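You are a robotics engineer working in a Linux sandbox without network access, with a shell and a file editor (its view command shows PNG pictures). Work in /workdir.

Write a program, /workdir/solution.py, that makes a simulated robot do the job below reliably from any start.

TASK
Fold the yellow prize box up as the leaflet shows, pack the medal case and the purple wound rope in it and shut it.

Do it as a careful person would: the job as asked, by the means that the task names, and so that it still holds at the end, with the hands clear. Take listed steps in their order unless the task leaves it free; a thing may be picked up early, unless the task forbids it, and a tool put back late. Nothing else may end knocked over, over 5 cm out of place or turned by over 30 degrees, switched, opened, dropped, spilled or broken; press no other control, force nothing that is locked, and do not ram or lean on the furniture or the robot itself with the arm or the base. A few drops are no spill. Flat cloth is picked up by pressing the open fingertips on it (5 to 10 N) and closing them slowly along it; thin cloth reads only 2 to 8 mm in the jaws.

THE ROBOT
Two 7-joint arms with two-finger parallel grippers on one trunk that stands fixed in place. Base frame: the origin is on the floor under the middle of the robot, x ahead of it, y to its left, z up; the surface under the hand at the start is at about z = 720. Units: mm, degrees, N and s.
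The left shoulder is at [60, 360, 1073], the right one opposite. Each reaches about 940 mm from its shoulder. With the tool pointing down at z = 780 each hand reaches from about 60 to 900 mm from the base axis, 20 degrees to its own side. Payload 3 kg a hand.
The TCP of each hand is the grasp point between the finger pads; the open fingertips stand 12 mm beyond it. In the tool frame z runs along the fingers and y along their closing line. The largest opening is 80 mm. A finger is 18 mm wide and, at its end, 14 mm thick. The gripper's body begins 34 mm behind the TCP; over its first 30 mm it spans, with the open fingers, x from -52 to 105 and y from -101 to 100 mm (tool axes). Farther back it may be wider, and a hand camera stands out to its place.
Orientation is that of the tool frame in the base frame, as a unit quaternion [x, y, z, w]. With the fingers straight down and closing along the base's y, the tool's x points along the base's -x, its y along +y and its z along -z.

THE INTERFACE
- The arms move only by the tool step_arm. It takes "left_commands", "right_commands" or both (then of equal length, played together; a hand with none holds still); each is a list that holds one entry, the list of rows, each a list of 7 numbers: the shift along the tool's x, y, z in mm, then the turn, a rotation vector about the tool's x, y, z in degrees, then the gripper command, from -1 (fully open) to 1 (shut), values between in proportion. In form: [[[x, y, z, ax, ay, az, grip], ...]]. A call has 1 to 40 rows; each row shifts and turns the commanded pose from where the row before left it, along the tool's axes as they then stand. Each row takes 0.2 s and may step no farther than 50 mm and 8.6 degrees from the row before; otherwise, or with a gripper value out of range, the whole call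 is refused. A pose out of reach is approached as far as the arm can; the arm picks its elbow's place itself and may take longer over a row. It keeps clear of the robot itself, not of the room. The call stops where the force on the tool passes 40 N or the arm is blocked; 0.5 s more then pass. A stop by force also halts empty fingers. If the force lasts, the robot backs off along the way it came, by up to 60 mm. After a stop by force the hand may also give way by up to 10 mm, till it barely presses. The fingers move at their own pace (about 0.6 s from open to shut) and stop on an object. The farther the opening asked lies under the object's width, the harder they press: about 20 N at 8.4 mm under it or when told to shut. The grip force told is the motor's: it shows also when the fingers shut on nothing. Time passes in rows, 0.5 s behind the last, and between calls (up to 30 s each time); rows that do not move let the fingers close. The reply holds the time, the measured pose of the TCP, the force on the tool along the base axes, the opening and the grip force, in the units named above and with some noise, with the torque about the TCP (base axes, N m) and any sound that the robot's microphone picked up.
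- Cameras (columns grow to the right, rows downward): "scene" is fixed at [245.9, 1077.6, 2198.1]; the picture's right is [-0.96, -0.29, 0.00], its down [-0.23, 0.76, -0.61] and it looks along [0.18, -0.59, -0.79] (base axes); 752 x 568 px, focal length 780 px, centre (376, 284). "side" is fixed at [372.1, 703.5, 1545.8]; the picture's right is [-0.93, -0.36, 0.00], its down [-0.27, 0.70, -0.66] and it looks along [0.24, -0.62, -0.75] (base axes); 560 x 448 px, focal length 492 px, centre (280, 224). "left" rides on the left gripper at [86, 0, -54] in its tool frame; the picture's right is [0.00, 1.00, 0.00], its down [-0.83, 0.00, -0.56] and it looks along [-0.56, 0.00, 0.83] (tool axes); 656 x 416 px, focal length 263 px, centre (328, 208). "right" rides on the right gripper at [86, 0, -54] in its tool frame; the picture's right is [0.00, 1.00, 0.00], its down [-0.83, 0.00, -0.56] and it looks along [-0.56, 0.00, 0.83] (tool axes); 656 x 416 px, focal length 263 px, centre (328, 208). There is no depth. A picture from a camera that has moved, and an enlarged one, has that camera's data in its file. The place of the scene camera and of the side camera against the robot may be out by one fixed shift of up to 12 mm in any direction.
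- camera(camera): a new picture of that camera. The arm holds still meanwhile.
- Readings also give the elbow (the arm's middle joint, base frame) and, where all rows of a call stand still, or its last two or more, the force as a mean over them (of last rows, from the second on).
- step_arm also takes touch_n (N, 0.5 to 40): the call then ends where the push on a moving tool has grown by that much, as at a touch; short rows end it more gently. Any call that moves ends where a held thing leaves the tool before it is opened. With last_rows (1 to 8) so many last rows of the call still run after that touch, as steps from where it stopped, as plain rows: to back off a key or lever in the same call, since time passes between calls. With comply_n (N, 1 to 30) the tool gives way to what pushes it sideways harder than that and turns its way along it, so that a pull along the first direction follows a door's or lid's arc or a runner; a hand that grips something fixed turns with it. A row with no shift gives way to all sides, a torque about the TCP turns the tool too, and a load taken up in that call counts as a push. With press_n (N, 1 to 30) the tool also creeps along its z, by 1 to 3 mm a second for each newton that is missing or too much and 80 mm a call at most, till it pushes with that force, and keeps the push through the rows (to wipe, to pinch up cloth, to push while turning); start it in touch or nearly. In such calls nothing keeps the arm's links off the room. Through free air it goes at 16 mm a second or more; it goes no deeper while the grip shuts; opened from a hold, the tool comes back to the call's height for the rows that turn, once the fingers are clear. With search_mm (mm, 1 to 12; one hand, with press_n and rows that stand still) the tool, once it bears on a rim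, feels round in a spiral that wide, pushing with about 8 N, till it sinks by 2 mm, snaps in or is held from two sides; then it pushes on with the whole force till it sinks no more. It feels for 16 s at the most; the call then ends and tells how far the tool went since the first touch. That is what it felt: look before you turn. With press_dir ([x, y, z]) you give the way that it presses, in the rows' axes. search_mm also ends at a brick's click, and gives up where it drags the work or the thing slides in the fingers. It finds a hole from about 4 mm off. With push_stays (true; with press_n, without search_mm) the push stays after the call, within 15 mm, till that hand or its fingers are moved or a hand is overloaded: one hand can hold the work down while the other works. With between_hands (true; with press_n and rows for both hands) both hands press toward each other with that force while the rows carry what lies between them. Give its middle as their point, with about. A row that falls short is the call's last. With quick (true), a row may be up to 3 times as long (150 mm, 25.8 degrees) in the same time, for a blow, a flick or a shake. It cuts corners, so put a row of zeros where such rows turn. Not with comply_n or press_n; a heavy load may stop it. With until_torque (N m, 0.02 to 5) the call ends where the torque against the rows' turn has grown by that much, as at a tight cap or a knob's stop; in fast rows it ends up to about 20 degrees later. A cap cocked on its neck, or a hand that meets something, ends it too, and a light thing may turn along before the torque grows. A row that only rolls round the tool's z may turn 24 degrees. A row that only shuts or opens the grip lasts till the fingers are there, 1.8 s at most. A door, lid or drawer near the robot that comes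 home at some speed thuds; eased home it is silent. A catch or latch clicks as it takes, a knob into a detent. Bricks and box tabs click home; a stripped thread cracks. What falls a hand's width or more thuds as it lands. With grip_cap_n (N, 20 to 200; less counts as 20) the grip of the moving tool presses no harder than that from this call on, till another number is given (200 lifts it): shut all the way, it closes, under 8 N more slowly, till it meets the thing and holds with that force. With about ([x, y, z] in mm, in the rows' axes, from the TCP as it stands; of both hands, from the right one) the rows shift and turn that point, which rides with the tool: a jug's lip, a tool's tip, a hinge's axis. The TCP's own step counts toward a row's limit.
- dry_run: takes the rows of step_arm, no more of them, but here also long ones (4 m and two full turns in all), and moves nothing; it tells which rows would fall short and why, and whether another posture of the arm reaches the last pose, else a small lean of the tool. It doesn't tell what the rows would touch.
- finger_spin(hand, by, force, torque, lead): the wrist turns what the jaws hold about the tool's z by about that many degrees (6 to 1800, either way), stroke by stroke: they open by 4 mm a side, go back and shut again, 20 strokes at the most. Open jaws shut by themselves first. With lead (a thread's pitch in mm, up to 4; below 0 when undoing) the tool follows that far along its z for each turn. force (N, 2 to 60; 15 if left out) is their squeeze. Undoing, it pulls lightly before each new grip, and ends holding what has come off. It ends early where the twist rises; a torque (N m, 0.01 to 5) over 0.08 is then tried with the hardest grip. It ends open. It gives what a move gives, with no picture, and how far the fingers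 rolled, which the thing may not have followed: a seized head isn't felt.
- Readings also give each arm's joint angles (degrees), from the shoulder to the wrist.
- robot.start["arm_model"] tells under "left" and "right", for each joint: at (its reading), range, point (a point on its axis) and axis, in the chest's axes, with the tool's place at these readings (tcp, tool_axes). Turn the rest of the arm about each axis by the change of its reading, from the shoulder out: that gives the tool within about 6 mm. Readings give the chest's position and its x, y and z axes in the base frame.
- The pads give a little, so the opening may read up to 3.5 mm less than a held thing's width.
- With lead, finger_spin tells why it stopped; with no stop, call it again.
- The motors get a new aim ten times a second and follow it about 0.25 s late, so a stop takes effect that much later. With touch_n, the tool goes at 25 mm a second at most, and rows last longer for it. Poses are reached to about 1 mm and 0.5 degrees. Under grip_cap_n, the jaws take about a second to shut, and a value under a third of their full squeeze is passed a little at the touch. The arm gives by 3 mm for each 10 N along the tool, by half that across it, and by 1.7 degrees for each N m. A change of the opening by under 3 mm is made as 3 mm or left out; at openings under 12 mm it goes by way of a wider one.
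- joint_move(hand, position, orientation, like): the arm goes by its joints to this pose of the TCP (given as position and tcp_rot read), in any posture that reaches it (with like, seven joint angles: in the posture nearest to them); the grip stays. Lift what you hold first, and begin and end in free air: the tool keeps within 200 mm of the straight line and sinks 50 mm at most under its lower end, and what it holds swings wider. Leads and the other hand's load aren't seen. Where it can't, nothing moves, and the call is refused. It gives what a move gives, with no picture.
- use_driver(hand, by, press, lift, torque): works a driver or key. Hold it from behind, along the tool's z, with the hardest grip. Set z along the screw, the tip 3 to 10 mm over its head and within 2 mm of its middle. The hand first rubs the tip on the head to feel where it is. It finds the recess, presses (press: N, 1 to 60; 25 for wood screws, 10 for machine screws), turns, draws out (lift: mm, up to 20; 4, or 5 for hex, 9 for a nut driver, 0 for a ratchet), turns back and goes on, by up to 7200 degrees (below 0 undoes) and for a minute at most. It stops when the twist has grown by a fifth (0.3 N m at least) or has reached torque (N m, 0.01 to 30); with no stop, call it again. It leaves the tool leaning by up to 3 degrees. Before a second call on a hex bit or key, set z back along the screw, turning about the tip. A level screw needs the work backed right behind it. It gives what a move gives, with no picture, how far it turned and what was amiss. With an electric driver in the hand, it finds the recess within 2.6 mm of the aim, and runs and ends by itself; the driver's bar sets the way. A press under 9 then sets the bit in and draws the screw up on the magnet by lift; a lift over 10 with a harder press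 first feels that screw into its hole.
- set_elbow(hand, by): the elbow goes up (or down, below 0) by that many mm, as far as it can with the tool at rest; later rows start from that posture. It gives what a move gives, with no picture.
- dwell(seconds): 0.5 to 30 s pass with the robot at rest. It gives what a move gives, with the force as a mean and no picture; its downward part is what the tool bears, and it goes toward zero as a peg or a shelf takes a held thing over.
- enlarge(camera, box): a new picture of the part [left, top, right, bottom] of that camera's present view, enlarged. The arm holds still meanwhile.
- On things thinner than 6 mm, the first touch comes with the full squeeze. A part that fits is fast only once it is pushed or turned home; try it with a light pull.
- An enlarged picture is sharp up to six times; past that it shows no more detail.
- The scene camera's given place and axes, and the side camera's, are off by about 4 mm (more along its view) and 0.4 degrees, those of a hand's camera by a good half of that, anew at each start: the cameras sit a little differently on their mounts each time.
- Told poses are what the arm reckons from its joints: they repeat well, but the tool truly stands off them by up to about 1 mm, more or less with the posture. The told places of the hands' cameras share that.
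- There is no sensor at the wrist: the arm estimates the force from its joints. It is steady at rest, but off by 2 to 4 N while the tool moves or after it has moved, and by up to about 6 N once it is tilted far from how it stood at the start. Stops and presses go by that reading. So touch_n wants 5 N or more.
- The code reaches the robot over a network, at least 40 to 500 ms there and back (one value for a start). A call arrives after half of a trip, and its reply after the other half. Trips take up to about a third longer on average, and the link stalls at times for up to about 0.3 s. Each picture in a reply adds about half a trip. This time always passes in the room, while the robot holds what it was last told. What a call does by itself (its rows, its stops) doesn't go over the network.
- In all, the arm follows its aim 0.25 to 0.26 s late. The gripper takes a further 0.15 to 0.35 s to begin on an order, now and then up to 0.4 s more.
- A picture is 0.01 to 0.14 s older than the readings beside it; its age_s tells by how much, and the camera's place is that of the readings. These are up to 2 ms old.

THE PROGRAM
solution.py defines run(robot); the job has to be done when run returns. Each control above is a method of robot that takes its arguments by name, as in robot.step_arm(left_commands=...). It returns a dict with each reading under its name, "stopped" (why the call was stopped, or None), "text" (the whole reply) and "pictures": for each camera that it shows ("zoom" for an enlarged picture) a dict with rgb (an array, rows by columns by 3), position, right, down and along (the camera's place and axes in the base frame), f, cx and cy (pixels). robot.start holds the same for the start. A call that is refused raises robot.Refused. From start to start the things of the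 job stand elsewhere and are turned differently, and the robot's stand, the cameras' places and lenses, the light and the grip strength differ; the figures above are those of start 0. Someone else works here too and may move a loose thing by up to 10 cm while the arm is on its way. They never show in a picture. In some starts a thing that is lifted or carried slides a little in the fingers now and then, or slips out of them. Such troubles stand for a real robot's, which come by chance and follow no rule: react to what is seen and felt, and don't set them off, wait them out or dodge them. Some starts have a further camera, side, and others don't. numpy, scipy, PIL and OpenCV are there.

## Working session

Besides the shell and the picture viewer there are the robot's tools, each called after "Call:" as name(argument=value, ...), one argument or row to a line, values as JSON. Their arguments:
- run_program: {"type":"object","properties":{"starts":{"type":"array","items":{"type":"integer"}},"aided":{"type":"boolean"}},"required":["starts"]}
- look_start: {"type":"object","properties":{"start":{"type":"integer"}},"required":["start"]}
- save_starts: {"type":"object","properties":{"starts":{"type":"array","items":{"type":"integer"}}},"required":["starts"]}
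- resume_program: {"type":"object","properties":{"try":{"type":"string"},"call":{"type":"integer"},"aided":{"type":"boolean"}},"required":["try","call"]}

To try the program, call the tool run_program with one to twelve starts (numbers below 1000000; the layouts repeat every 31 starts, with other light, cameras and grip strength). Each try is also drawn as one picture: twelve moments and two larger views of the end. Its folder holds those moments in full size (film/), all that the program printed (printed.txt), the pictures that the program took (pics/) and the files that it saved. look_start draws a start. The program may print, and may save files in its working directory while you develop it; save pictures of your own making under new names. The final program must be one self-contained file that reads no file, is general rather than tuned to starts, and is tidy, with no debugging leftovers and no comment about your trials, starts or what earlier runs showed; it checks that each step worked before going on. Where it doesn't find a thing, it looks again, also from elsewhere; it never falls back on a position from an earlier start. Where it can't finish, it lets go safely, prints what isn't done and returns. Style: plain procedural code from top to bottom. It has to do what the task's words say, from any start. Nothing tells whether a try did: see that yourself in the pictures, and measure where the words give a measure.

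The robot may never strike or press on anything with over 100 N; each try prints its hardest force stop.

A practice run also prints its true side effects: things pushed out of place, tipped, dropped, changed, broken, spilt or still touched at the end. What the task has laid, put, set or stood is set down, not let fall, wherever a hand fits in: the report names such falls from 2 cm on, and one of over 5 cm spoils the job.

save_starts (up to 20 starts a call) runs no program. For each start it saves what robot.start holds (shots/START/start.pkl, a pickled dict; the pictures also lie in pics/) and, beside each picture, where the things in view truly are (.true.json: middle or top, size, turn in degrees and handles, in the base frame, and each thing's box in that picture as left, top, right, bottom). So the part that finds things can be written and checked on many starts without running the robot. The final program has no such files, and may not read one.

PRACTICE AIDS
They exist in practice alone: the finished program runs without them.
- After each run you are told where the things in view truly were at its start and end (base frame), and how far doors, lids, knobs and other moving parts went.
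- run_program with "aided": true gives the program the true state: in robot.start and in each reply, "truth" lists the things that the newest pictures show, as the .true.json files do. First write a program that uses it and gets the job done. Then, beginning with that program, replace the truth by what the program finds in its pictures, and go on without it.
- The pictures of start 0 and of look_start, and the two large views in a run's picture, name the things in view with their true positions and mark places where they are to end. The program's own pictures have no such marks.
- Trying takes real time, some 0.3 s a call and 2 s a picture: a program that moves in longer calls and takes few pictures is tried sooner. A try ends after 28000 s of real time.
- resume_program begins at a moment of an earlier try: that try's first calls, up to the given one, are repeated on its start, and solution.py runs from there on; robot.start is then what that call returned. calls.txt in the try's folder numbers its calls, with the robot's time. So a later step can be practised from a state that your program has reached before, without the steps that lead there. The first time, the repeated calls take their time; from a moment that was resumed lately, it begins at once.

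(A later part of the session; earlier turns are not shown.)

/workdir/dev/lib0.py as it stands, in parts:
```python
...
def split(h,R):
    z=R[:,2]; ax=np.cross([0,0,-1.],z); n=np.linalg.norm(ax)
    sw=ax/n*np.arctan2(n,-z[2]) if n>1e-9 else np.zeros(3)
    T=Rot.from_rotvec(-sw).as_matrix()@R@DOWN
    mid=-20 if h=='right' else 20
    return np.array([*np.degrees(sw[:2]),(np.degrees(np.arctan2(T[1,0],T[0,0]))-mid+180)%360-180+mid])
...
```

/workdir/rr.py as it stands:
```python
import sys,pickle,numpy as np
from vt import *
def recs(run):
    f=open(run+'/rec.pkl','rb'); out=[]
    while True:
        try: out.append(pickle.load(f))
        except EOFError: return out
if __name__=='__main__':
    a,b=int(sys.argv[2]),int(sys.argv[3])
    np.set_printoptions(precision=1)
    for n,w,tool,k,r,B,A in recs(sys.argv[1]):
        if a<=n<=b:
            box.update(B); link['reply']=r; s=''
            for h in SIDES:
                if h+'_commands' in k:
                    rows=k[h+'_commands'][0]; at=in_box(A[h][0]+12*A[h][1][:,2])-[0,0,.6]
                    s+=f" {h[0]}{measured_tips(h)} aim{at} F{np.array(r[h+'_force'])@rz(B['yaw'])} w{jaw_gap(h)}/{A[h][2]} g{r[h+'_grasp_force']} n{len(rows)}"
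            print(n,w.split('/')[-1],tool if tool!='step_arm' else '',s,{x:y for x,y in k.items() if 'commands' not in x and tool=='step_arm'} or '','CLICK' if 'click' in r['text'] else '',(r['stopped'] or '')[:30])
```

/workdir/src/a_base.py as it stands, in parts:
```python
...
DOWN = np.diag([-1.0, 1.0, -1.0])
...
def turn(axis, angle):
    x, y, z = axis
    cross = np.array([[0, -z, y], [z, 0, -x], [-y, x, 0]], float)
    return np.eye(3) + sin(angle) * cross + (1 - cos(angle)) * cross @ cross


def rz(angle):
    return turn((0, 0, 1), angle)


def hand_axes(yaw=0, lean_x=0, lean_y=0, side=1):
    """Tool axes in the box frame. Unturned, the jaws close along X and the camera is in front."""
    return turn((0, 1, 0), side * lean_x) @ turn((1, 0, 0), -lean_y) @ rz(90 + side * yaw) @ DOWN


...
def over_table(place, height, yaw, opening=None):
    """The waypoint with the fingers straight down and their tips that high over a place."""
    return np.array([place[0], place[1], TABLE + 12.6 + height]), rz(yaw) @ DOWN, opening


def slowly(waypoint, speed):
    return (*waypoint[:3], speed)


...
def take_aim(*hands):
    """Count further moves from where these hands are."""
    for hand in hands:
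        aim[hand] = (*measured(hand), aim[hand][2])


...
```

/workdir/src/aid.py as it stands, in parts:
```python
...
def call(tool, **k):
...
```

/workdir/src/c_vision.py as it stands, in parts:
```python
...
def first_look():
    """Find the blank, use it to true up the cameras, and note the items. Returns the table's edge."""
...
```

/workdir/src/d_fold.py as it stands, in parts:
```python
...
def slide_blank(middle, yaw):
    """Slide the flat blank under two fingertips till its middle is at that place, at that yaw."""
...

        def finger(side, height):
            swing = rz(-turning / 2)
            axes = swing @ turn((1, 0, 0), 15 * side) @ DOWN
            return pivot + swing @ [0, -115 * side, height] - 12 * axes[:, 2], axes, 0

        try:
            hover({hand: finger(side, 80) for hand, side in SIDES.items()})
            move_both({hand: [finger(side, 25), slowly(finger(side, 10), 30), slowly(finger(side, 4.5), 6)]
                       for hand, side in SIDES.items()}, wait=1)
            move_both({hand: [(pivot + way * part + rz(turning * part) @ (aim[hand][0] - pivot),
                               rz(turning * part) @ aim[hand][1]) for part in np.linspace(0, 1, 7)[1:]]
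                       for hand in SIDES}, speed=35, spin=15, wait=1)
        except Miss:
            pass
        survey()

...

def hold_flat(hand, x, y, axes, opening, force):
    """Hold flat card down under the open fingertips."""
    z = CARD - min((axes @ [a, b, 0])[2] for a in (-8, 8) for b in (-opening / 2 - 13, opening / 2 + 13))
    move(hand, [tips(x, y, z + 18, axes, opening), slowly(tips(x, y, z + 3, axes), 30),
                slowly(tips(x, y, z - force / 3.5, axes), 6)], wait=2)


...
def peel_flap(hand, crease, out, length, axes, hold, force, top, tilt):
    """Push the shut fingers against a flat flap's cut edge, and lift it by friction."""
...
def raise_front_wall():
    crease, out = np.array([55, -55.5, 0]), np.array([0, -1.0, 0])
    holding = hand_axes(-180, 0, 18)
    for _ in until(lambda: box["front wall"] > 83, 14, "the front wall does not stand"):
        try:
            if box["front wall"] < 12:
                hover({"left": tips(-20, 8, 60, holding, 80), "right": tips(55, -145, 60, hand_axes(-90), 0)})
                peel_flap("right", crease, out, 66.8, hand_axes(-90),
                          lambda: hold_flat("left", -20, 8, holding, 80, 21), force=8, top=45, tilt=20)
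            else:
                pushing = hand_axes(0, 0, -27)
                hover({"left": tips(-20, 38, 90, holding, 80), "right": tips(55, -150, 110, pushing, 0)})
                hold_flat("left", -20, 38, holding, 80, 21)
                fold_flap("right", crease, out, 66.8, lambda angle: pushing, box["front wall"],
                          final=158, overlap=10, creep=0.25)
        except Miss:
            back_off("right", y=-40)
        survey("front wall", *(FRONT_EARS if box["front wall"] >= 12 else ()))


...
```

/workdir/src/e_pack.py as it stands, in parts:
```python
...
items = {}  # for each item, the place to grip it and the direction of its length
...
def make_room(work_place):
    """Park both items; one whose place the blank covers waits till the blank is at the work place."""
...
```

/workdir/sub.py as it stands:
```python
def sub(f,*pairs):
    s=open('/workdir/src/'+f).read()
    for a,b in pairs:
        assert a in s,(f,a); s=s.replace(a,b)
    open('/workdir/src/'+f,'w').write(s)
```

```bash
cd /workdir; python3 - <<'E'
import glob,pickle,numpy as np
from rr import recs
for d in sorted(glob.glob('runs/11[0-3]_*')):
    R=recs(d)
    for n,w,tool,k,r,B,A in R:
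        if r['stopped'] and 'touch_n' not in k and 'left the tool' not in r['stopped']:
            h='left' if 'left hand' in r['stopped'] else 'right'
            nrows=[len(v[0]) for kk,v in k.items() if 'commands' in kk]
            print(d[5:],n,w.split('/')[-2:],list(kk[0] for kk in k if 'commands' in kk),nrows,r['stopped'][:36],np.round(r[h+'_joint angles']).astype(int))
E
```

```text
110_start124 68 ['slide_blank'] ['l', 'r'] [7, 7] stopped in row 3 (right hand): the f [  5  38  22 132 -11   5  38]
110_start124 95 ['raise_front_wall', 'peel_flap'] ['r'] [7] stopped in row 3 (left hand): the fo [  4  41  27 129  -8   7 -62]
110_start124 109 ['raise_front_wall', 'peel_flap'] ['r'] [7] stopped in row 3 (left hand): the fo [  4  41  27 130  -8   6 -62]
110_start124 123 ['raise_front_wall', 'peel_flap'] ['r'] [7] stopped in row 4 (left hand): the fo [  4  41  27 130  -8   6 -62]
110_start124 149 ['raise_front_wall', 'fold_flap'] ['r'] [40] stopped in row 30 (left hand): the f [  1  39  27 133   0   4 -70]
110_start125 114 ['raise_front_wall', 'peel_flap'] ['r'] [7] stopped in row 3 (left hand): the fo [  5  41  27 130  -8   6 -62]
110_start128 68 ['slide_blank'] ['l', 'r'] [25, 25] stopped in row 18 (right hand): the  [-11  46  34 124 -35  17  40]
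110_start128 77 ['slide_blank'] ['l', 'r'] [19, 19] stopped in row 16 (right hand): the  [-10  47  34 121 -29  20  28]
110_start132 59 ['slide_blank'] ['l', 'r'] [25, 25] stopped in row 15 (right hand): the  [ -9  42  32 133 -41   9  52]
110_start132 68 ['slide_blank'] ['l', 'r'] [19, 19] stopped in row 14 (right hand): the  [ -7  41  31 132 -30  10  40]
111_start134 59 ['slide_blank'] ['l', 'r'] [25, 25] stopped in row 8 (left hand): the fo [ -4  33  23 147  -5  -5  34]
111_start134 279 ['build_side_wall', 'latch_side_wall'] ['r'] [13] stopped in row 5 (right hand): the f [ 46  28  -6 134  17  24  24]
111_start136 59 ['slide_blank'] ['l', 'r'] [25, 25] stopped in row 8 (right hand): the f [  8  37  19 136 -29  -1  65]
111_start136 141 ['raise_front_wall', 'fold_flap'] ['r'] [40] stopped in row 30 (left hand): the f [  2  40  27 132  -2   4 -67]
111_start136 321 ['build_side_wall', 'latch_side_wall'] ['r'] [13] stopped in row 4 (right hand): the f [ 42  29  -4 132  14  24  26]
111_start137 63 ['slide_blank'] ['l', 'r'] [25, 25] stopped in row 19 (right hand): the  [-13  45  36 129 -40  15  42]
111_start137 72 ['slide_blank'] ['l', 'r'] [13, 13] stopped in row 12 (right hand): the  [ -7  42  31 130 -26  12  32]
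112_start138 62 ['slide_blank'] ['l', 'r'] [19, 19] stopped in row 6 (left hand): the fo [ -8  36  26 135   2  12  -2]
112_start139 59 ['slide_blank'] ['l', 'r'] [25, 25] stopped in row 7 (right hand): the f [ 12  34  16 142 -31  -5  70]
112_start139 68 ['slide_blank'] ['l', 'r'] [25, 25] stopped in row 14 (left hand): the f [ -7  33  27 144   6   1  10]
112_start139 100 ['raise_front_wall', 'peel_flap'] ['r'] [14] stopped in row 6 (left hand): the fo [  8  38  26 136  -2   1 -63]
112_start140 111 ['raise_front_wall', 'fold_flap'] ['r'] [40] stopped in row 29 (left hand): the f [  5  37  28 139   6   0 -72]
112_start143 44 ['slide_blank'] ['l', 'r'] [25, 25] stopped in row 10 (right hand): the  [  2  38  23 136 -33   1  62]
112_start144 54 ['slide_blank'] ['l', 'r'] [25, 25] stopped in row 7 (right hand): the f [ 15  34  17 142 -10  -6  55]
112_start144 63 ['slide_blank'] ['l', 'r'] [25, 25] stopped in row 20 (right hand): the  [-15  46  38 127 -41  18  39]
112_start144 99 ['raise_front_wall', 'peel_flap'] ['r'] [7] stopped in row 7 (left hand): the fo [  8  39  26 135  -2   2 -64]
113_start146 103 ['raise_front_wall', 'fold_flap'] ['r'] [40] stopped in row 30 (left hand): the f [  5  37  28 139   7   0 -74]
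113_start148 63 ['slide_blank'] ['l', 'r'] [25, 25] stopped in row 16 (right hand): the  [-11  43  34 131 -41  11  48]
113_start148 72 ['slide_blank'] ['l', 'r'] [19, 19] stopped in row 11 (right hand): the  [ -2  38  26 135 -26   5  45]
113_start149 34 ['make_room', 'slide_blank'] ['l', 'r'] [25, 25] stopped in row 7 (right hand): the f [ -9  34  25 140   9   6   2]
113_start149 43 ['make_room', 'slide_blank'] ['l', 'r'] [25, 25] stopped in row 4 (right hand): the f [ -9  35  25 139   4   6   8]
113_start149 52 ['make_room', 'slide_blank'] ['l', 'r'] [19, 19] stopped in row 10 (right hand): the  [ -1  36  24 137   3   6  15]
113_start149 86 ['slide_blank'] ['l', 'r'] [25, 25] stopped in row 5 (left hand): the fo [  0  32  22 148  -2  -8  40]
113_start149 141 ['raise_front_wall', 'peel_flap'] ['r'] [7] stopped in row 3 (left hand): the fo [  9  39  25 134  -6   0 -54]
113_start149 167 ['raise_front_wall', 'fold_flap'] ['r'] [40] stopped in row 29 (left hand): the f [  6  37  26 138   3  -2 -62]
113_start151 54 ['slide_blank'] ['l', 'r'] [19, 19] stopped in row 16 (left hand): the f [ -2  32  26 148  16  -7  18]
113_start151 91 ['raise_front_wall', 'peel_flap'] ['r'] [7] stopped in row 7 (left hand): the fo [  7  39  27 135  -1   2 -66]
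113_start152 34 ['make_room', 'slide_blank'] ['l', 'r'] [31, 31] stopped in row 8 (right hand): the f [ -9  38  23 129   4  13   6]
113_start152 43 ['make_room', 'slide_blank'] ['l', 'r'] [25, 25] stopped in row 12 (right hand): the  [ -3  37  23 131   3  10  12]
113_start152 149 ['raise_front_wall', 'fold_flap'] ['r'] [40] stopped in row 28 (left hand): the f [  3  39  26 133  -1   4 -67]
113_start152 160 ['raise_front_wall', 'fold_flap'] ['r'] [40] stopped in row 20 (left hand): the f [  1  39  27 135   0   3 -68]
113_start153 34 ['make_room', 'slide_blank'] ['l', 'r'] [19, 19] stopped in row 8 (right hand): the f [ -3  39  24 128  -2  11  17]
113_start153 43 ['make_room', 'slide_blank'] ['l', 'r'] [13, 13] stopped in row 7 (right hand): the f [  0  39  23 129  -3   9  21]
113_start153 52 ['make_room', 'slide_blank'] ['l', 'r'] [13, 13] stopped in row 13 (right hand): the  [  6  37  22 133  -4   5  30]
```

```bash
cd /workdir; cp -r src /workdir/dev/src_before_posture 2>/dev/null; python3 - <<'E'
from sub import sub
sub('d_fold.py',
("""            swing = rz(-turning / 2)
            axes = swing @ turn((1, 0, 0), 15 * side) @ DOWN
            return pivot + swing @ [0, -115 * side, height] - 12 * axes[:, 2], axes, 0
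""","""            return over_table(pivot + rz(-turning / 2) @ [0, -115 * side, 0], height, 90 * side - turning / 2, 0)
"""),
("slowly(finger(side, 10), 30), slowly(finger(side, 4.5), 6)]","slowly(finger(side, 6), 30), slowly(finger(side, 0.5), 6)]"),
("""def hold_flat(hand, x, y, axes, opening, force):""","""def lower_elbow(hand):
    \"\"\"Bend the wrist, so that the hand is not in line with the forearm.\"\"\"
    call("set_elbow", hand=hand, by=-120)
    take_aim(hand)


def hold_flat(hand, x, y, axes, opening, force):"""),
("""hand_axes(-90), 0)})
                peel_flap("right", crease""","""hand_axes(-90), 0)})
                lower_elbow("left")
                peel_flap("right", crease"""),
("""                hold_flat("left", -20, 38, holding, 80, 21)""","""                lower_elbow("left")
                hold_flat("left", -20, 38, holding, 80, 21)"""),
)
E
cat > src/t1.py <<'E'
def job(robot):
    table_edge = first_look()
    work_place = (max(480, table_edge + 120), 60)
    make_room(work_place)
    slide_blank(work_place, 0)
    raise_front_wall()
E
./b src/aid.py src/cmp.py src/t1.py; ./sm runs/110_start124 runs/113_start149 runs/113_start152 runs/110_start128| grep -E "==|slide_blank:|raise_front_wall:" | cut -c1-220
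```

```text
== runs/110_start124
 40 slide_blank: (500,41,-50) err(-0.1,1.1,0.0) | (485,30,-51) err(0.2,0.7,0.1)
 65 slide_blank: (512,19,-16) err(-0.5,1.1,0.0)
 74 slide_blank: (512,17,-14) err(-0.4,1.0,0.1) | (510,11,-5) err(-0.6,1.0,-0.0)
 102 raise_front_wall: fw4 err(-0.5,1.1,-0.0)
 116 raise_front_wall: fw4 err(-0.7,0.9,-0.1)
 130 raise_front_wall: fw4 err(-0.6,0.9,-0.1) | fw19 err(-0.7,0.8,-0.1)
 156 raise_front_wall: fw71 lfe-4 rfe-4 err(-0.5,1.1,-0.0) | fw87 lfe-22 rfe-20 err(-0.6,0.7,-0.0)
== runs/113_start149
 40 slide_blank: (538,-92,59) err(0.9,-0.4,-0.0)
 49 slide_blank: (538,-78,59) err(0.9,0.1,-0.1)
 58 slide_blank: (535,-29,60) err(1.0,0.1,-0.0) | (528,30,61) err(1.0,-0.1,-0.0)
 92 slide_blank: (524,31,56) err(1.2,0.5,-0.1) | (512,3,14) err(0.7,0.5,-0.1) | (500,9,6) err(1.0,0.6,-0.1) | (491,10,3) err(1.3,0.6,-0.1)
 134 raise_front_wall: fw3 err(0.9,0.6,-0.1)
 148 raise_front_wall: fw2 err(1.2,0.7,-0.2) | fw16 err(1.2,1.0,-0.1)
 174 raise_front_wall: fw73 lfe-1 rfe-2 err(1.4,0.6,-0.1) | fw90 lfe-27 rfe-25 err(1.0,0.9,-0.1)
== runs/113_start152
 40 slide_blank: (545,-96,-60) err(0.3,-0.1,-0.1)
 49 slide_blank: (526,-49,-59) err(0.1,-0.2,0.0) | (491,25,-56) err(-0.0,-0.4,0.0) | (479,34,-59) err(-0.3,0.0,-0.1)
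 83 slide_blank: (501,13,-20) err(-0.2,0.3,-0.0) | (501,10,-8) err(-0.4,0.2,-0.1) | (508,10,-4) err(-0.7,0.3,-0.1)
 116 raise_front_wall: fw10 err(-0.5,-0.0,-0.1)
 145 raise_front_wall: fw38 err(-0.6,-0.1,-0.1)
 156 raise_front_wall: fw71 lfe-5 rfe-2 err(-0.3,0.1,-0.1)
 167 raise_front_wall: fw76 lfe-4 rfe-3 err(-0.6,0.2,-0.1) | fw88 lfe-23 rfe-18 err(-0.7,0.0,-0.2)
== runs/110_start128
 40 slide_blank: (494,51,-69) err(-0.7,-0.4,0.0) | (476,43,-68) err(-0.8,-0.2,-0.0)
 74 slide_blank: (487,25,-41) err(-0.9,0.0,-0.0)
 83 slide_blank: (502,12,-17) err(-0.9,0.1,0.0) | (511,10,-5) err(-1.2,0.0,-0.1)
 107 raise_front_wall: fw2 err(-1.1,-0.2,-0.1) | fw15 err(-1.3,0.3,-0.1) | fw85 lfe-14 rfe-14 err(-1.2,0.2,-0.0)
```

Call:
run_program(
  starts=[124,149,152,128],
  aided=true,
)

```text
start 124: the program ran to its end; ended at 321 s after 163 calls; force stops 4, the hardest at 40 N; side effects: none; picture: runs/115_start124/film.png
truly, at the start (base frame, mm): yellow prize box middle [582.0, 120.0, 721.0], turned -52.0 degrees; medal case middle [542.0, -258.0, 728.0], turned 31.0 degrees; yellow prize box inside top [585.0, 122.0, 723.0], turned -52.0 degrees; purple wound rope middle [705.0, 406.0, 736.0], turned -161.0 degrees; scrap tray middle [559.0, 720.0, 737.0], turned -90.0 degrees; yellow prize box right inner wall middle [711.0, -46.0, 721.0], turned to 0.0 degrees (shut 90.0, open 0.0); yellow prize box right wall top middle [689.0, -17.0, 721.0], turned to 0.0 degrees (shut 90.0, open 0.0); yellow prize box right front ear middle [590.0, -32.0, 721.0], turned to -0.0 degrees (shut 90.0, open 0.0); leaflet middle [939.0, -187.0, 853.0], turned -99.0 degrees; yellow prize box right outer wall middle [666.0, 12.0, 721.0], turned to -0.0 degrees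 (shut 90.0, open 0.0); yellow prize box right back ear middle [728.0, 76.0, 721.0], turned to 0.0 degrees (shut 90.0, open 0.0); yellow prize box front wall middle [512.0, 65.0, 721.0], turned to 0.0 degrees (shut 90.0, open 0.0); wheel middle [649.0, 970.0, 886.0], turned -90.0 degrees; wheel middle [650.0, 970.0, 850.0], turned -90.0 degrees
truly, at the end (base frame, mm): yellow prize box middle [513.0, 19.0, 722.0], turned -1.0 degrees; medal case middle [599.0, -311.0, 728.0], turned 90.0 degrees; yellow prize box inside top [513.0, 23.0, 723.0], turned -1.0 degrees; purple wound rope middle [705.0, 406.0, 736.0], turned -161.0 degrees; yellow prize box front wall middle [513.0, -37.0, 755.0], turned to 88.0 degrees (shut 90.0, open 0.0); yellow prize box left front ear middle [390.0, -45.0, 753.0], turned to -20.5 degrees (shut 90.0, open 0.0); yellow prize box tuck flap middle [517.0, 279.0, 722.0], turned to 0.0 degrees (shut 90.0, open 0.0); yellow prize box lid middle [516.0, 196.0, 722.0], turned to -0.0 degrees (shut 90.0, open 0.0); yellow prize box left lid wing middle [399.0, 197.0, 722.0], turned to 0.2 degrees (shut 90.0, open 0.0); yellow prize box right front ear middle [636.0, -48.0, 753.0], turned to -20.5 degrees (shut 90.0, open 0.0); yellow prize box back wall middle [514.0, 108.0, 722.0], turned to 0.0 degrees (shut 90.0, open 0.0); yellow prize box right lid wing middle [632.0, 194.0, 722.0], turned to 0.2 degrees (shut 90.0, open 0.0); yellow prize box left back ear middle [390.0, 108.0, 722.0], turned to 0.4 degrees (shut 90.0, open 0.0); yellow prize box left outer wall middle [376.0, 21.0, 722.0], turned to 0.4 degrees (shut 90.0, open 0.0); yellow prize box left wall top middle [340.0, 21.0, 722.0], turned to -0.0 degrees (shut 90.0, open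 0.0); yellow prize box right back ear middle [639.0, 105.0, 722.0], turned to 0.3 degrees (shut 90.0, open 0.0)
truly, parts that move: yellow prize box right inner wall turns from 90 (shut) to 0 (open) degrees: 0 at the start, -0.1 to 0 on the way, -0.1 at the end; yellow prize box right wall top turns from 90 (shut) to 0 (open) degrees: 0 at the start, -0.1 to 0 on the way, -0.1 at the end; yellow prize box right front ear turns from 90 (shut) to 0 (open) degrees: -0 at the start, -41.7 to 0.1 on the way, -20.5 at the end; yellow prize box right outer wall turns from 90 (shut) to 0 (open) degrees: -0 at the start, -0 to 0.3 on the way, 0.3 at the end; yellow prize box right back ear turns from 90 (shut) to 0 (open) degrees: 0 at the start, 0 to 0.3 on the way, 0.3 at the end; yellow prize box front wall turns from 90 (shut) to 0 (open) degrees: 0 at the start, 0 to 150.4 on the way, 88 at the end; yellow prize box left outer wall turns from 90 (shut) to 0 (open) degrees: -0 at the start, -0.2 to 0.4 on the way, 0.4 at the end; yellow prize box left wall top turns from 90 (shut) to 0 (open) degrees: 0 at the start, -0.1 to 0 on the way, -0 at the end

start 149: the program ran to its end; ended at 410 s after 222 calls; force stops 11, the hardest at 40 N; side effects: none; picture: runs/115_start149/film.png
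truly, at the start (base frame, mm): yellow prize box middle [539.0, -126.0, 721.0], turned 59.0 degrees; medal case middle [729.0, -274.0, 728.0], turned -102.0 degrees; yellow prize box inside top [535.0, -124.0, 723.0], turned 59.0 degrees; purple wound rope middle [626.0, 304.0, 736.0], turned 81.0 degrees; yellow prize box left inner wall middle [430.0, -306.0, 721.0], turned to 0.0 degrees (shut 90.0, open 0.0); yellow prize box left wall top middle [448.0, -275.0, 721.0], turned to 0.0 degrees (shut 90.0, open 0.0); yellow prize box left outer wall middle [468.0, -243.0, 721.0], turned to -0.0 degrees (shut 90.0, open 0.0); yellow prize box left back ear middle [399.0, -187.0, 721.0], turned to 0.0 degrees (shut 90.0, open 0.0); yellow prize box left front ear middle [549.0, -278.0, 721.0], turned to -0.0 degrees (shut 90.0, open 0.0); yellow prize box left lid wing middle [327.0, -135.0, 721.0], turned to 0.0 degrees (shut 90.0, open 0.0); yellow prize box back wall middle [462.0, -80.0, 721.0], turned to -0.0 degrees (shut 90.0, open 0.0); yellow prize box front wall middle [614.0, -172.0, 721.0], turned to 0.0 degrees (shut 90.0, open 0.0); yellow prize box right inner wall middle [648.0, 53.0, 721.0], turned to 0.0 degrees (shut 90.0, open 0.0); yellow prize box lid middle [388.0, -35.0, 721.0], turned to -0.0 degrees (shut 90.0, open 0.0); yellow prize box right wall top middle [629.0, 22.0, 721.0], turned to 0.0 degrees (shut 90.0, open 0.0); yellow prize box right back ear middle [528.0, 26.0, 721.0], turned to 0.0 degrees (shut 90.0, open 0.0)
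truly, at the end (base frame, mm): yellow prize box middle [491.0, 28.0, 722.0], turned 9.0 degrees; medal case middle [599.0, -309.0, 728.0], turned -90.0 degrees; yellow prize box inside top [491.0, 32.0, 723.0], turned 9.0 degrees; purple wound rope middle [606.0, 405.0, 736.0], turned 90.0 degrees; yellow prize box left front ear middle [381.0, -56.0, 754.0], turned to -27.2 degrees (shut 90.0, open 0.0); yellow prize box front wall middle [500.0, -26.0, 755.0], turned to 90.1 degrees (shut 90.0, open 0.0); yellow prize box tuck flap middle [451.0, 285.0, 722.0], turned to 0.1 degrees (shut 90.0, open 0.0); yellow prize box lid middle [464.0, 203.0, 722.0], turned to -0.0 degrees (shut 90.0, open 0.0); yellow prize box left lid wing middle [349.0, 185.0, 722.0], turned to 0.4 degrees (shut 90.0, open 0.0); yellow prize box right front ear middle [622.0, -19.0, 754.0], turned to -27.2 degrees (shut 90.0, open 0.0); yellow prize box right lid wing middle [580.0, 220.0, 722.0], turned to 0.2 degrees (shut 90.0, open 0.0); yellow prize box left outer wall middle [356.0, 7.0, 722.0], turned to 0.1 degrees (shut 90.0, open 0.0); yellow prize box back wall middle [477.0, 116.0, 722.0], turned to 0.0 degrees (shut 90.0, open 0.0); yellow prize box left wall top middle [319.0, 2.0, 722.0], turned to 0.2 degrees (shut 90.0, open 0.0); yellow prize box left inner wall middle [284.0, -4.0, 722.0], turned to 0.1 degrees (shut 90.0, open 0.0); yellow prize box left back ear middle [355.0, 96.0, 722.0], turned to 0.4 degrees (shut 90.0, open 0.0)
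truly, parts that move: yellow prize box left inner wall turns from 90 (shut) to 0 (open) degrees: 0 at the start, 0 to 0.1 on the way, 0.1 at the end; yellow prize box left wall top turns from 90 (shut) to 0 (open) degrees: 0 at the start, 0 to 0.2 on the way, 0.2 at the end; yellow prize box left outer wall turns from 90 (shut) to 0 (open) degrees: -0 at the start, -0.1 to 0.2 on the way, 0.1 at the end; yellow prize box left back ear turns from 90 (shut) to 0 (open) degrees: 0 at the start, 0 to 0.4 on the way, 0.4 at the end; yellow prize box left front ear turns from 90 (shut) to 0 (open) degrees: -0 at the start, -52 to 0.1 on the way, -27.2 at the end; yellow prize box left lid wing turns from 90 (shut) to 0 (open) degrees: 0 at the start, 0 to 0.4 on the way, 0.4 at the end; yellow prize box back wall turns from 90 (shut) to 0 (open) degrees: -0 at the start, -0 to 0.2 on the way, 0 at the end; yellow prize box front wall turns from 90 (shut) to 0 (open) degrees: 0 at the start, 0 to 153.1 on the way, 90.1 at the end

start 152: the program ran to its end; ended at 291 s after 151 calls; force stops 4, the hardest at 40 N; side effects: none; picture: runs/115_start152/film.png
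truly, at the start (base frame, mm): yellow prize box middle [558.0, -127.0, 721.0], turned -61.0 degrees; medal case middle [734.0, -419.0, 728.0], turned -99.0 degrees; yellow prize box inside top [561.0, -125.0, 723.0], turned -61.0 degrees; purple wound rope middle [555.0, 286.0, 736.0], turned -73.0 degrees; yellow prize box left back ear middle [574.0, 24.0, 721.0], turned to 0.0 degrees (shut 90.0, open 0.0); yellow prize box left lid wing middle [655.0, 61.0, 721.0], turned to 0.0 degrees (shut 90.0, open 0.0); yellow prize box right front ear middle [542.0, -279.0, 721.0], turned to -0.0 degrees (shut 90.0, open 0.0); yellow prize box left inner wall middle [456.0, 56.0, 721.0], turned to 0.0 degrees (shut 90.0, open 0.0); yellow prize box right inner wall middle [660.0, -311.0, 721.0], turned to 0.0 degrees (shut 90.0, open 0.0); yellow prize box left wall top middle [473.0, 25.0, 721.0], turned to 0.0 degrees (shut 90.0, open 0.0); yellow prize box right wall top middle [643.0, -279.0, 721.0], turned to 0.0 degrees (shut 90.0, open 0.0); yellow prize box left outer wall middle [491.0, -8.0, 721.0], turned to -0.0 degrees (shut 90.0, open 0.0); yellow prize box right outer wall middle [625.0, -247.0, 721.0], turned to -0.0 degrees (shut 90.0, open 0.0); yellow prize box lid middle [712.0, -41.0, 721.0], turned to -0.0 degrees (shut 90.0, open 0.0); yellow prize box back wall middle [636.0, -84.0, 721.0], turned to -0.0 degrees (shut 90.0, open 0.0); yellow prize box front wall middle [480.0, -170.0, 721.0], turned to 0.0 degrees (shut 90.0, open 0.0)
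truly, at the end (base frame, mm): yellow prize box middle [513.0, 15.0, 722.0], turned -1.0 degrees; medal case middle [734.0, -419.0, 728.0], turned -99.0 degrees; yellow prize box inside top [513.0, 19.0, 723.0], turned -1.0 degrees; purple wound rope middle [616.0, 405.0, 736.0], turned -90.0 degrees; yellow prize box front wall middle [511.0, -42.0, 755.0], turned to 87.3 degrees (shut 90.0, open 0.0); yellow prize box left front ear middle [388.0, -46.0, 753.0], turned to -17.5 degrees (shut 90.0, open 0.0); yellow prize box tuck flap middle [519.0, 276.0, 722.0], turned to 0.0 degrees (shut 90.0, open 0.0); yellow prize box lid middle [517.0, 192.0, 722.0], turned to -0.1 degrees (shut 90.0, open 0.0); yellow prize box left lid wing middle [400.0, 195.0, 722.0], turned to 0.2 degrees (shut 90.0, open 0.0); yellow prize box right front ear middle [634.0, -52.0, 753.0], turned to -17.5 degrees (shut 90.0, open 0.0); yellow prize box back wall middle [515.0, 105.0, 722.0], turned to 0.0 degrees (shut 90.0, open 0.0); yellow prize box right lid wing middle [634.0, 189.0, 722.0], turned to 0.3 degrees (shut 90.0, open 0.0); yellow prize box left back ear middle [390.0, 106.0, 722.0], turned to 0.4 degrees (shut 90.0, open 0.0); yellow prize box left outer wall middle [376.0, 19.0, 722.0], turned to 0.3 degrees (shut 90.0, open 0.0); yellow prize box left wall top middle [339.0, 20.0, 722.0], turned to -0.1 degrees (shut 90.0, open 0.0); yellow prize box right outer wall middle [650.0, 12.0, 722.0], turned to 0.5 degrees (shut 90.0, open 0.0)
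truly, parts that move: yellow prize box left back ear turns from 90 (shut) to 0 (open) degrees: 0 at the start, 0 to 0.4 on the way, 0.4 at the end; yellow prize box left lid wing turns from 90 (shut) to 0 (open) degrees: 0 at the start, 0 to 0.3 on the way, 0.2 at the end; yellow prize box right front ear turns from 90 (shut) to 0 (open) degrees: -0 at the start, -36.8 to 0.1 on the way, -17.5 at the end; yellow prize box left inner wall turns from 90 (shut) to 0 (open) degrees: 0 at the start, -0.1 to 0 on the way, -0.1 at the end; yellow prize box right inner wall turns from 90 (shut) to 0 (open) degrees: 0 at the start, -0.1 to 0 on the way, -0.1 at the end; yellow prize box left wall top turns from 90 (shut) to 0 (open) degrees: 0 at the start, -0.1 to 0 on the way, -0.1 at the end; yellow prize box right wall top turns from 90 (shut) to 0 (open) degrees: 0 at the start, -0.1 to 0 on the way, -0.1 at the end; yellow prize box left outer wall turns from 90 (shut) to 0 (open) degrees: -0 at the start, -0.1 to 0.7 on the way, 0.3 at the end

start 128: the program ran to its end; ended at 274 s after 163 calls; force stops 5, the hardest at 40 N; side effects: none; picture: runs/115_start128/film.png
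truly, at the start (base frame, mm): yellow prize box middle [597.0, 123.0, 721.0], turned -69.0 degrees; medal case middle [560.0, -224.0, 728.0], turned 50.0 degrees; yellow prize box inside top [601.0, 125.0, 723.0], turned -69.0 degrees; purple wound rope middle [585.0, 512.0, 736.0], turned -64.0 degrees; yellow prize box right front ear middle [561.0, -25.0, 721.0], turned to -0.0 degrees (shut 90.0, open 0.0); yellow prize box front wall middle [515.0, 91.0, 721.0], turned to 0.0 degrees (shut 90.0, open 0.0); yellow prize box right outer wall middle [647.0, -4.0, 721.0], turned to -0.0 degrees (shut 90.0, open 0.0); yellow prize box right wall top middle [661.0, -39.0, 721.0], turned to 0.0 degrees (shut 90.0, open 0.0); yellow prize box right inner wall middle [674.0, -72.0, 721.0], turned to 0.0 degrees (shut 90.0, open 0.0); yellow prize box left inner wall middle [521.0, 319.0, 721.0], turned to 0.0 degrees (shut 90.0, open 0.0); yellow prize box left wall top middle [534.0, 285.0, 721.0], turned to 0.0 degrees (shut 90.0, open 0.0); yellow prize box left front ear middle [470.0, 207.0, 721.0], turned to -0.0 degrees (shut 90.0, open 0.0); yellow prize box left outer wall middle [547.0, 251.0, 721.0], turned to -0.0 degrees (shut 90.0, open 0.0); yellow prize box right back ear middle [724.0, 39.0, 721.0], turned to 0.0 degrees (shut 90.0, open 0.0); yellow prize box back wall middle [680.0, 156.0, 721.0], turned to -0.0 degrees (shut 90.0, open 0.0); yellow prize box left back ear middle [633.0, 271.0, 721.0], turned to 0.0 degrees (shut 90.0, open 0.0)
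truly, at the end (base frame, mm): yellow prize box middle [517.0, 12.0, 722.0], turned -3.0 degrees; medal case middle [602.0, -310.0, 728.0], turned 90.0 degrees; yellow prize box inside top [517.0, 16.0, 723.0], turned -3.0 degrees; purple wound rope middle [616.0, 407.0, 736.0], turned -89.0 degrees; yellow prize box front wall middle [514.0, -44.0, 755.0], turned to 87.6 degrees (shut 90.0, open 0.0); yellow prize box left front ear middle [391.0, -46.0, 753.0], turned to -20.2 degrees (shut 90.0, open 0.0); yellow prize box tuck flap middle [531.0, 272.0, 722.0], turned to 0.1 degrees (shut 90.0, open 0.0); yellow prize box lid middle [527.0, 189.0, 722.0], turned to -0.0 degrees (shut 90.0, open 0.0); yellow prize box right front ear middle [637.0, -59.0, 753.0], turned to -20.2 degrees (shut 90.0, open 0.0); yellow prize box left lid wing middle [410.0, 195.0, 722.0], turned to 0.2 degrees (shut 90.0, open 0.0); yellow prize box back wall middle [522.0, 102.0, 722.0], turned to 0.0 degrees (shut 90.0, open 0.0); yellow prize box left back ear middle [397.0, 107.0, 722.0], turned to 0.2 degrees (shut 90.0, open 0.0); yellow prize box right lid wing middle [643.0, 182.0, 722.0], turned to 0.3 degrees (shut 90.0, open 0.0); yellow prize box left outer wall middle [380.0, 20.0, 722.0], turned to 0.0 degrees (shut 90.0, open 0.0); yellow prize box left wall top middle [344.0, 22.0, 722.0], turned to 0.0 degrees (shut 90.0, open 0.0); yellow prize box right outer wall middle [654.0, 5.0, 722.0], turned to 0.0 degrees (shut 90.0, open 0.0)
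truly, parts that move: yellow prize box right front ear turns from 90 (shut) to 0 (open) degrees: -0 at the start, -41.4 to 0.2 on the way, -20.2 at the end; yellow prize box front wall turns from 90 (shut) to 0 (open) degrees: 0 at the start, 0 to 150.3 on the way, 87.6 at the end; yellow prize box right outer wall turns from 90 (shut) to 0 (open) degrees: -0 at the start, -0 to 0.2 on the way, 0 at the end; yellow prize box right wall top turns from 90 (shut) to 0 (open) degrees: 0 at the start, 0 to 0.1 on the way, 0 at the end; yellow prize box right inner wall turns from 90 (shut) to 0 (open) degrees: 0 at the start, 0 to 0 on the way, 0 at the end; yellow prize box left inner wall turns from 90 (shut) to 0 (open) degrees: 0 at the start, 0 to 0 on the way, -0 at the end; yellow prize box left wall top turns from 90 (shut) to 0 (open) degrees: 0 at the start, 0 to 0.1 on the way, 0 at the end; yellow prize box left front ear turns from 90 (shut) to 0 (open) degrees: -0 at the start, -41.4 to 0.1 on the way, -20.2 at the end
```

```bash
cd /workdir; ./sm runs/115_* | cut -c1-260; cat > fs.py <<'E'
import glob,pickle,sys,numpy as np
from rr import recs
for d in sys.argv[1:]:
    for n,w,tool,k,r,B,A in recs(d):
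        if r['stopped'] and 'touch_n' not in k and 'left the tool' not in r['stopped']:
            h='left' if 'left hand' in r['stopped'] else 'right'
            nrows=[len(v[0]) for kk,v in k.items() if 'commands' in kk]
            print(d[5:],n,w.split('/')[-2:],list(kk[0] for kk in k if 'commands' in kk),nrows,r['stopped'][:36],np.round(r[h+'_joint angles']).astype(int), r[h+'_force'])
E
python3 fs.py runs/115_*
```

```text
== runs/115_start124

  15    20 mounts [ 0.4  2.5 -2.1  0.2  0.2 -0.1] [-0.6  1.4 -0.5  0.   0.2  0.3] 0.95 err(-0.2,0.9,0.1)
 15 item: medal [ 542. -257.] 121 err[ 1. -0.1] 0.0 z728.0 tilt0 | purpl [700. 412.] -69 err[-2.6 -2.7] 1.8 z736.0 tilt0
  15    20 edge 398.0
 17 item: medal [ 542. -259.] 121 err[-0.5 0.8] -0.1 z728.0 tilt0 | medal [ 599. -311.] 0 err[0.1 0.1] 0.4 z728.0 tilt0
 31 make_room: (582,121,-52) err(-0.1,0.8,0.1)
 40 slide_blank: (498,40,-51) err(-0.1,0.9,0.1) | (485,31,-52) err(0.0,0.5,0.1)
 51 item: purpl [702. 411.] -70 err[-1.1 -1.5] 0.7 z736.0 tilt0
 56 make_room: (485,31,-52) err(-0.3,0.8,0.1)
  59   107    MISS slide_blank stopped in row 15 (right hand): the forc l[-85.   98.    2.5] q[  3  34  16 134 -33  16 -38] r[103.1 -33
 65 slide_blank: (490,20,-31) err(-0.2,0.9,0.0) | (498,11,-14) err(-0.4,0.9,-0.0) | (510,10,-4) err(-0.6,0.9,0.0)
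  96   176    MISS raise_front_wall/peel_flap stopped in row 5 (left hand): the force  l[-19.4   8.1   5. ] q[-29  67  55 122 -79  32 -
 103 raise_front_wall: fw5 err(-0.8,0.8,-0.0)
 111   205    MISS raise_front_wall/peel_flap stopped in row 4 (left hand): the force  l[-20.1   7.5   5.3] q[-31  68  56 122 -82  33 -
 118 raise_front_wall: fw5 err(-0.6,0.8,-0.0)
 126   234    MISS raise_front_wall/peel_flap stopped in row 3 (left hand): the force  l[-19.3   7.8   5.4] q[-31  67  56 122 -81  32 -
 133 raise_front_wall: fw5 err(-0.7,0.7,0.0) | fw19 err(-0.7,0.5,0.0) | fw86 lfe-21 rfe-19 err(-0.9,1.4,-0.1)
 163   320 END
== runs/115_start128

  15    18 mounts [-0.3  0.8 -6.2  0.2  0.1 -0.2] [ 2.9 -2.1  2.  -0.1  0.2  0. ] 0.96 err(-0.2,-1.1,-0.2)
 15 item: medal [ 559. -225.] 140 err[0.7 1.4] -0.3 z728.0 tilt0 | purpl [585. 511.] 26 err[ 4.8 -1. ] -0.4 z736.0 tilt0
  15    18 edge 400.0
 17 item: medal [ 559. -222.] 140 err[ 1.9 -1. ] -0.0 z728.0 tilt0 | medal [ 601. -308.] 180 err[ 1.1 -1.8] -0.4 z728.0 tilt0
 31 make_room: (597,122,-69) err(-0.2,-1.1,-0.1)
 40 slide_blank: (516,61,-66) err(-0.3,-1.0,-0.1) | (484,46,-69) err(-0.6,-0.6,-0.1)
 51 item: purpl [579. 509.] 25 err[-1.6 0.2] -0.8 z736.0 tilt0 | purpl [610. 406.] 1 err[-0.6 -1.3] -0.4 z736.0 tilt0
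 65 make_room: (484,46,-69) err(-0.8,-0.6,-0.1)
  68   108    MISS slide_blank stopped in row 7 (right hand): the force l[-86.1 101.7   2.6] q[ -4  38  21 126 -37  21 -60] r[ 93.2 -41
 74 slide_blank: (485,41,-62) err(-0.7,-0.5,-0.1)
  77   120    MISS slide_blank stopped in row 3 (right hand): the force l[-67.5 121.2   2.5] q[ -5  40  23 123 -38  24 -66] r[ 71.9 -61
 83 slide_blank: (485,39,-60) err(-0.7,-0.7,-0.2)
  86   136    MISS slide_blank stopped in row 17 (right hand): the forc l[-95.3  75.8   2.4] q[  4  33  15 135 -32  15 -35] r[115.5 -15
 92 slide_blank: (488,23,-39) err(-1.0,-0.4,-0.1)
  95   148    MISS slide_blank stopped in row 3 (right hand): the force l[-38.4 138.1   2.6] q[ -4  38  22 126 -38  22 -58] r[ 41.9 -76
 101 slide_blank: (488,22,-36) err(-0.7,-0.7,-0.1) | (510,12,-12) err(-0.9,-0.4,-0.1)
 113   178    MISS slide_blank stopped in row 3 (right hand): the force l[-14.  143.7   2.5] q[ -3  37  22 129 -39  20 -44] r[ 15.4 -83
 119 slide_blank: (511,12,-11) err(-1.2,-0.6,-0.1) | (515,10,-4) err(-1.0,-0.7,-0.1)
 149 raise_front_wall: fw16 err(-1.4,-0.7,-0.2) | fw87 lfe-21 rfe-18 err(-1.0,-0.6,-0.1)
 163   274 END
== runs/115_start149

  15    20 mounts [-3.2  2.3  8.3  0.2  0.1  0.1] [ 5.4  3.4  4.7 -0.  -0.1  0.1] 0.97 err(0.2,-0.3,-0.0)
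 15 item: medal [ 727. -275.] 167 err[-2.1 -1.4] -0.6 z728.0 tilt0 | purpl [634. 304.] 170 err[-2.5 -0.8] -0.8 z736.0 tilt0
  15    20 edge 352.0
 17 item: purpl [631. 302.] 170 err[0.1 1.4] -0.7 z736.0 tilt0 | purpl [610. 404.] 180 err[0.8 0.9] -0.1 z736.0 tilt0
 31 make_room: (539,-126,59) err(0.4,0.1,-0.1)
  34    56    MISS make_room/slide_blank stopped in row 3 (right hand): the force l[104.8  93.5   3.9] q[  5  45  30 116 -44  30 -23] r
 40 slide_blank: (539,-118,59) err(0.4,0.1,-0.1)
  43    71    MISS make_room/slide_blank stopped in row 6 (right hand): the force l[118.2 104.5   4. ] q[  2  43  30 120 -45  28 -24] r
 49 slide_blank: (539,-97,60) err(0.6,-0.2,-0.1)
  52    85    MISS make_room/slide_blank stopped in row 3 (right hand): the force l[101.  89.   4.] q[  3  44  29 119 -45  28 -25] r[-9
 58 slide_blank: (539,-91,60) err(0.7,-0.0,-0.1)
  61   100    MISS make_room/slide_blank stopped in row 9 (right hand): the force l[126.3 107.8   4. ] q[  0  41  28 124 -45  25 -26] r
 67 slide_blank: (536,-58,60) err(0.6,-0.0,-0.1)
  70   115    MISS make_room/slide_blank stopped in row 5 (right hand): the force l[114.3  95.8   4. ] q[ -1  40  27 126 -45  24 -27] r
 76 slide_blank: (536,-41,61) err(0.7,0.3,-0.1)
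  79   129    MISS make_room/slide_blank stopped in row 4 (right hand): the force l[111.   93.9   4. ] q[ -2  39  26 127 -45  23 -28] r
 85 slide_blank: (534,-26,61) err(0.7,0.2,-0.1)
  88   144    MISS make_room/slide_blank stopped in row 5 (right hand): the force l[112.8  95.2   4. ] q[ -3  38  26 129 -45  22 -30] r
 94 slide_blank: (533,-10,61) err(0.6,0.1,-0.1)
  97   159    MISS make_room/slide_blank stopped in row 8 (right hand): the force l[119.3  99.9   3.8] q[ -6  36  26 132 -46  20 -31] r
 103 slide_blank: (531,10,61) err(0.7,0.2,-0.1)
 106   173    MISS make_room/slide_blank stopped in row 3 (right hand): the force l[101.5  89.6   3.8] q[ -3  36  22 132 -43  19 -32] r
 112 slide_blank: (530,16,61) err(0.6,0.6,-0.1)
 115   187    MISS make_room/slide_blank stopped in row 4 (right hand): the force l[103.4  90.9   3.8] q[ -3  35  22 133 -42  19 -34] r
 121 slide_blank: (529,21,60) err(0.6,0.4,-0.1)
 123 item: medal [ 729. -274.] 168 err[ 0.1 -0.1] -0.5 z728.0 tilt0 | medal [ 600. -309.] 0 err[ 1.4 -0.1] 0.1 z728.0 tilt0
 137 make_room: (529,21,60) err(0.6,0.6,-0.1)
 146 slide_blank: (516,2,24) err(0.7,0.8,-0.1) | (504,7,11) err(0.8,0.7,-0.1) | (492,9,5) err(0.7,0.7,-0.2)
 180 raise_front_wall: fw2 err(0.8,0.8,-0.1) | fw16 err(0.7,0.9,-0.1)
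 201   360    MISS raise_front_wall/fold_flap stopped in row 30 (left hand): the force l[-19.9  37.3   7.9] q[-34  64  55 128 -89  30  
 208 raise_front_wall: fw75 lfe-7 rfe-6 err(0.6,0.9,-0.1) | fw91 lfe-27 rfe-26 err(0.8,1.2,-0.1)
 222   409 END
== runs/115_start152

  15    20 mounts [-0.   0.3  2.2  0.1 -0.2  0.1] [-0.7 -1.2  2.2 -0.2 -0.1 -0.1] 0.97 err(0.1,0.4,-0.0)
 15 item: medal [ 731. -418.] 170 err[-2.8 0.5] -0.6 z728.0 tilt0 | purpl [550. 286.] 18 err[0.2 1.3] 0.5 z736.0 tilt0
  15    20 edge 398.0
 17 item: purpl [549. 285.] 17 err[-0.8 1.1] 0.4 z736.0 tilt0 | purpl [610. 404.] 0 err[-0.5 -0.7] 0.4 z736.0 tilt0
 31 make_room: (558,-127,-61) err(0.2,0.4,0.0)
  34    57    MISS make_room/slide_blank stopped in row 6 (right hand): the force l[-124.5   86.5    2.6] q[ 12  46  21 108 -29  31 -38
 40 slide_blank: (553,-114,-60) err(0.2,0.1,0.1) | (500,9,-59) err(0.1,-0.1,0.0) | (484,30,-59) err(0.2,0.2,0.0)
 60 item: medal [ 733. -419.] 171 err[-0.6 -0.6] -0.4 z728.0 tilt0
 65 make_room: (484,30,-59) err(0.2,0.4,0.1)
  68   122    MISS slide_blank stopped in row 21 (right hand): the forc l[-104.7   60.     2.6] q[  8  32  12 138 -31  13 -23] r[117.8 
 74 slide_blank: (486,13,-31) err(-0.1,0.3,-0.0) | (507,9,-10) err(-0.2,0.4,-0.0)
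  86   154    MISS slide_blank stopped in row 3 (right hand): the force l[-10.3 144.5   2.6] q[ -3  36  22 130 -40  20 -41] r[ 14.4 -84
 92 slide_blank: (506,9,-9) err(-0.3,0.6,-0.0) | (509,10,-4) err(-0.4,0.6,-0.0)
 114   204    MISS raise_front_wall/peel_flap stopped in row 4 (left hand): the force  l[-18.2   8.6   5.3] q[-29  66  55 122 -79  32 -
 121 raise_front_wall: fw5 err(-0.4,0.4,-0.1) | fw22 err(-0.3,0.4,-0.1) | fw86 lfe-16 rfe-16 err(-0.7,0.6,0.0)
 151   290 END
115_start124 59 ['slide_blank'] ['l', 'r'] [25, 25] stopped in row 15 (right hand): the  [ -3  44  31 121 -48  28 -29] [1.3, 1.4, -2.1]
115_start124 96 ['raise_front_wall', 'peel_flap'] ['r'] [7] stopped in row 5 (left hand): the fo [-29  67  55 122 -79  32 -16] [0.7, -2.1, 0.3]
115_start124 111 ['raise_front_wall', 'peel_flap'] ['r'] [7] stopped in row 4 (left hand): the fo [-31  68  56 122 -82  33 -13] [-0.8, -2.2, -0.1]
115_start124 126 ['raise_front_wall', 'peel_flap'] ['r'] [7] stopped in row 3 (left hand): the fo [-31  67  56 122 -81  32 -13] [-0.1, -0.9, -1.3]
115_start128 68 ['slide_blank'] ['l', 'r'] [25, 25] stopped in row 7 (right hand): the f [  2  40  28 127 -47  24  -4] [0.1, 0.5, -1.0]
115_start128 77 ['slide_blank'] ['l', 'r'] [25, 25] stopped in row 3 (right hand): the f [  5  38  26 128 -46  23   5] [-0.2, 0.4, -0.2]
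115_start128 86 ['slide_blank'] ['l', 'r'] [25, 25] stopped in row 17 (right hand): the  [ -4  45  32 119 -49  30 -32] [1.2, 1.0, -0.7]
115_start128 95 ['slide_blank'] ['l', 'r'] [19, 19] stopped in row 3 (right hand): the f [ -1  40  30 128 -51  24  -1] [1.0, 0.9, -0.6]
115_start128 113 ['slide_blank'] ['l', 'r'] [7, 7] stopped in row 3 (right hand): the f [  2  40  26 125 -43  24 -22] [0.4, 0.7, 0.3]
115_start149 34 ['make_room', 'slide_blank'] ['l', 'r'] [25, 25] stopped in row 3 (right hand): the f [ -7  33  18 136 -39  16 -44] [2.9, -0.3, 0.0]
115_start149 43 ['make_room', 'slide_blank'] ['l', 'r'] [25, 25] stopped in row 6 (right hand): the f [ -4  34  18 135 -39  16 -41] [3.1, 0.7, -0.4]
115_start149 52 ['make_room', 'slide_blank'] ['l', 'r'] [25, 25] stopped in row 3 (right hand): the f [ -5  34  19 134 -38  17 -42] [0.9, 1.7, 1.4]
115_start149 61 ['make_room', 'slide_blank'] ['l', 'r'] [25, 25] stopped in row 9 (right hand): the f [ -2  35  20 133 -40  18 -37] [2.6, 0.7, 0.6]
115_start149 70 ['make_room', 'slide_blank'] ['l', 'r'] [19, 19] stopped in row 5 (right hand): the f [ -1  36  22 131 -41  19 -34] [3.0, -0.5, -0.7]
115_start149 79 ['make_room', 'slide_blank'] ['l', 'r'] [13, 13] stopped in row 4 (right hand): the f [ -2  37  23 130 -42  20 -32] [3.0, 2.0, -0.8]
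115_start149 88 ['make_room', 'slide_blank'] ['l', 'r'] [13, 13] stopped in row 5 (right hand): the f [  0  38  24 129 -42  22 -30] [2.1, 0.4, 0.7]
115_start149 97 ['make_room', 'slide_blank'] ['l', 'r'] [13, 13] stopped in row 8 (right hand): the f [  1  39  26 127 -44  23 -28] [2.7, -0.3, -0.7]
115_start149 106 ['make_room', 'slide_blank'] ['l', 'r'] [7, 7] stopped in row 3 (right hand): the f [  0  39  26 126 -44  24 -29] [3.2, 2.1, -2.1]
115_start149 115 ['make_room', 'slide_blank'] ['l', 'r'] [7, 7] stopped in row 4 (right hand): the f [ -1  40  28 125 -47  25 -25] [0.2, -0.8, 0.3]
115_start149 201 ['raise_front_wall', 'fold_flap'] ['r'] [40] stopped in row 30 (left hand): the f [-34  64  55 128 -89  30   2] [0.0, -1.1, 0.0]
115_start152 34 ['make_room', 'slide_blank'] ['l', 'r'] [31, 31] stopped in row 6 (right hand): the f [ -8  38  20 125 -35  22 -49] [0.3, 2.0, 2.1]
115_start152 68 ['slide_blank'] ['l', 'r'] [25, 25] stopped in row 21 (right hand): the  [ -6  47  34 116 -49  32 -44] [1.9, 0.5, 1.3]
115_start152 86 ['slide_blank'] ['l', 'r'] [7, 7] stopped in row 3 (right hand): the f [ -4  42  31 124 -50  27 -19] [0.0, 2.1, 0.5]
115_start152 114 ['raise_front_wall', 'peel_flap'] ['r'] [7] stopped in row 4 (left hand): the fo [-29  66  55 122 -79  32 -16] [-1.9, 0.6, 5.1]
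```

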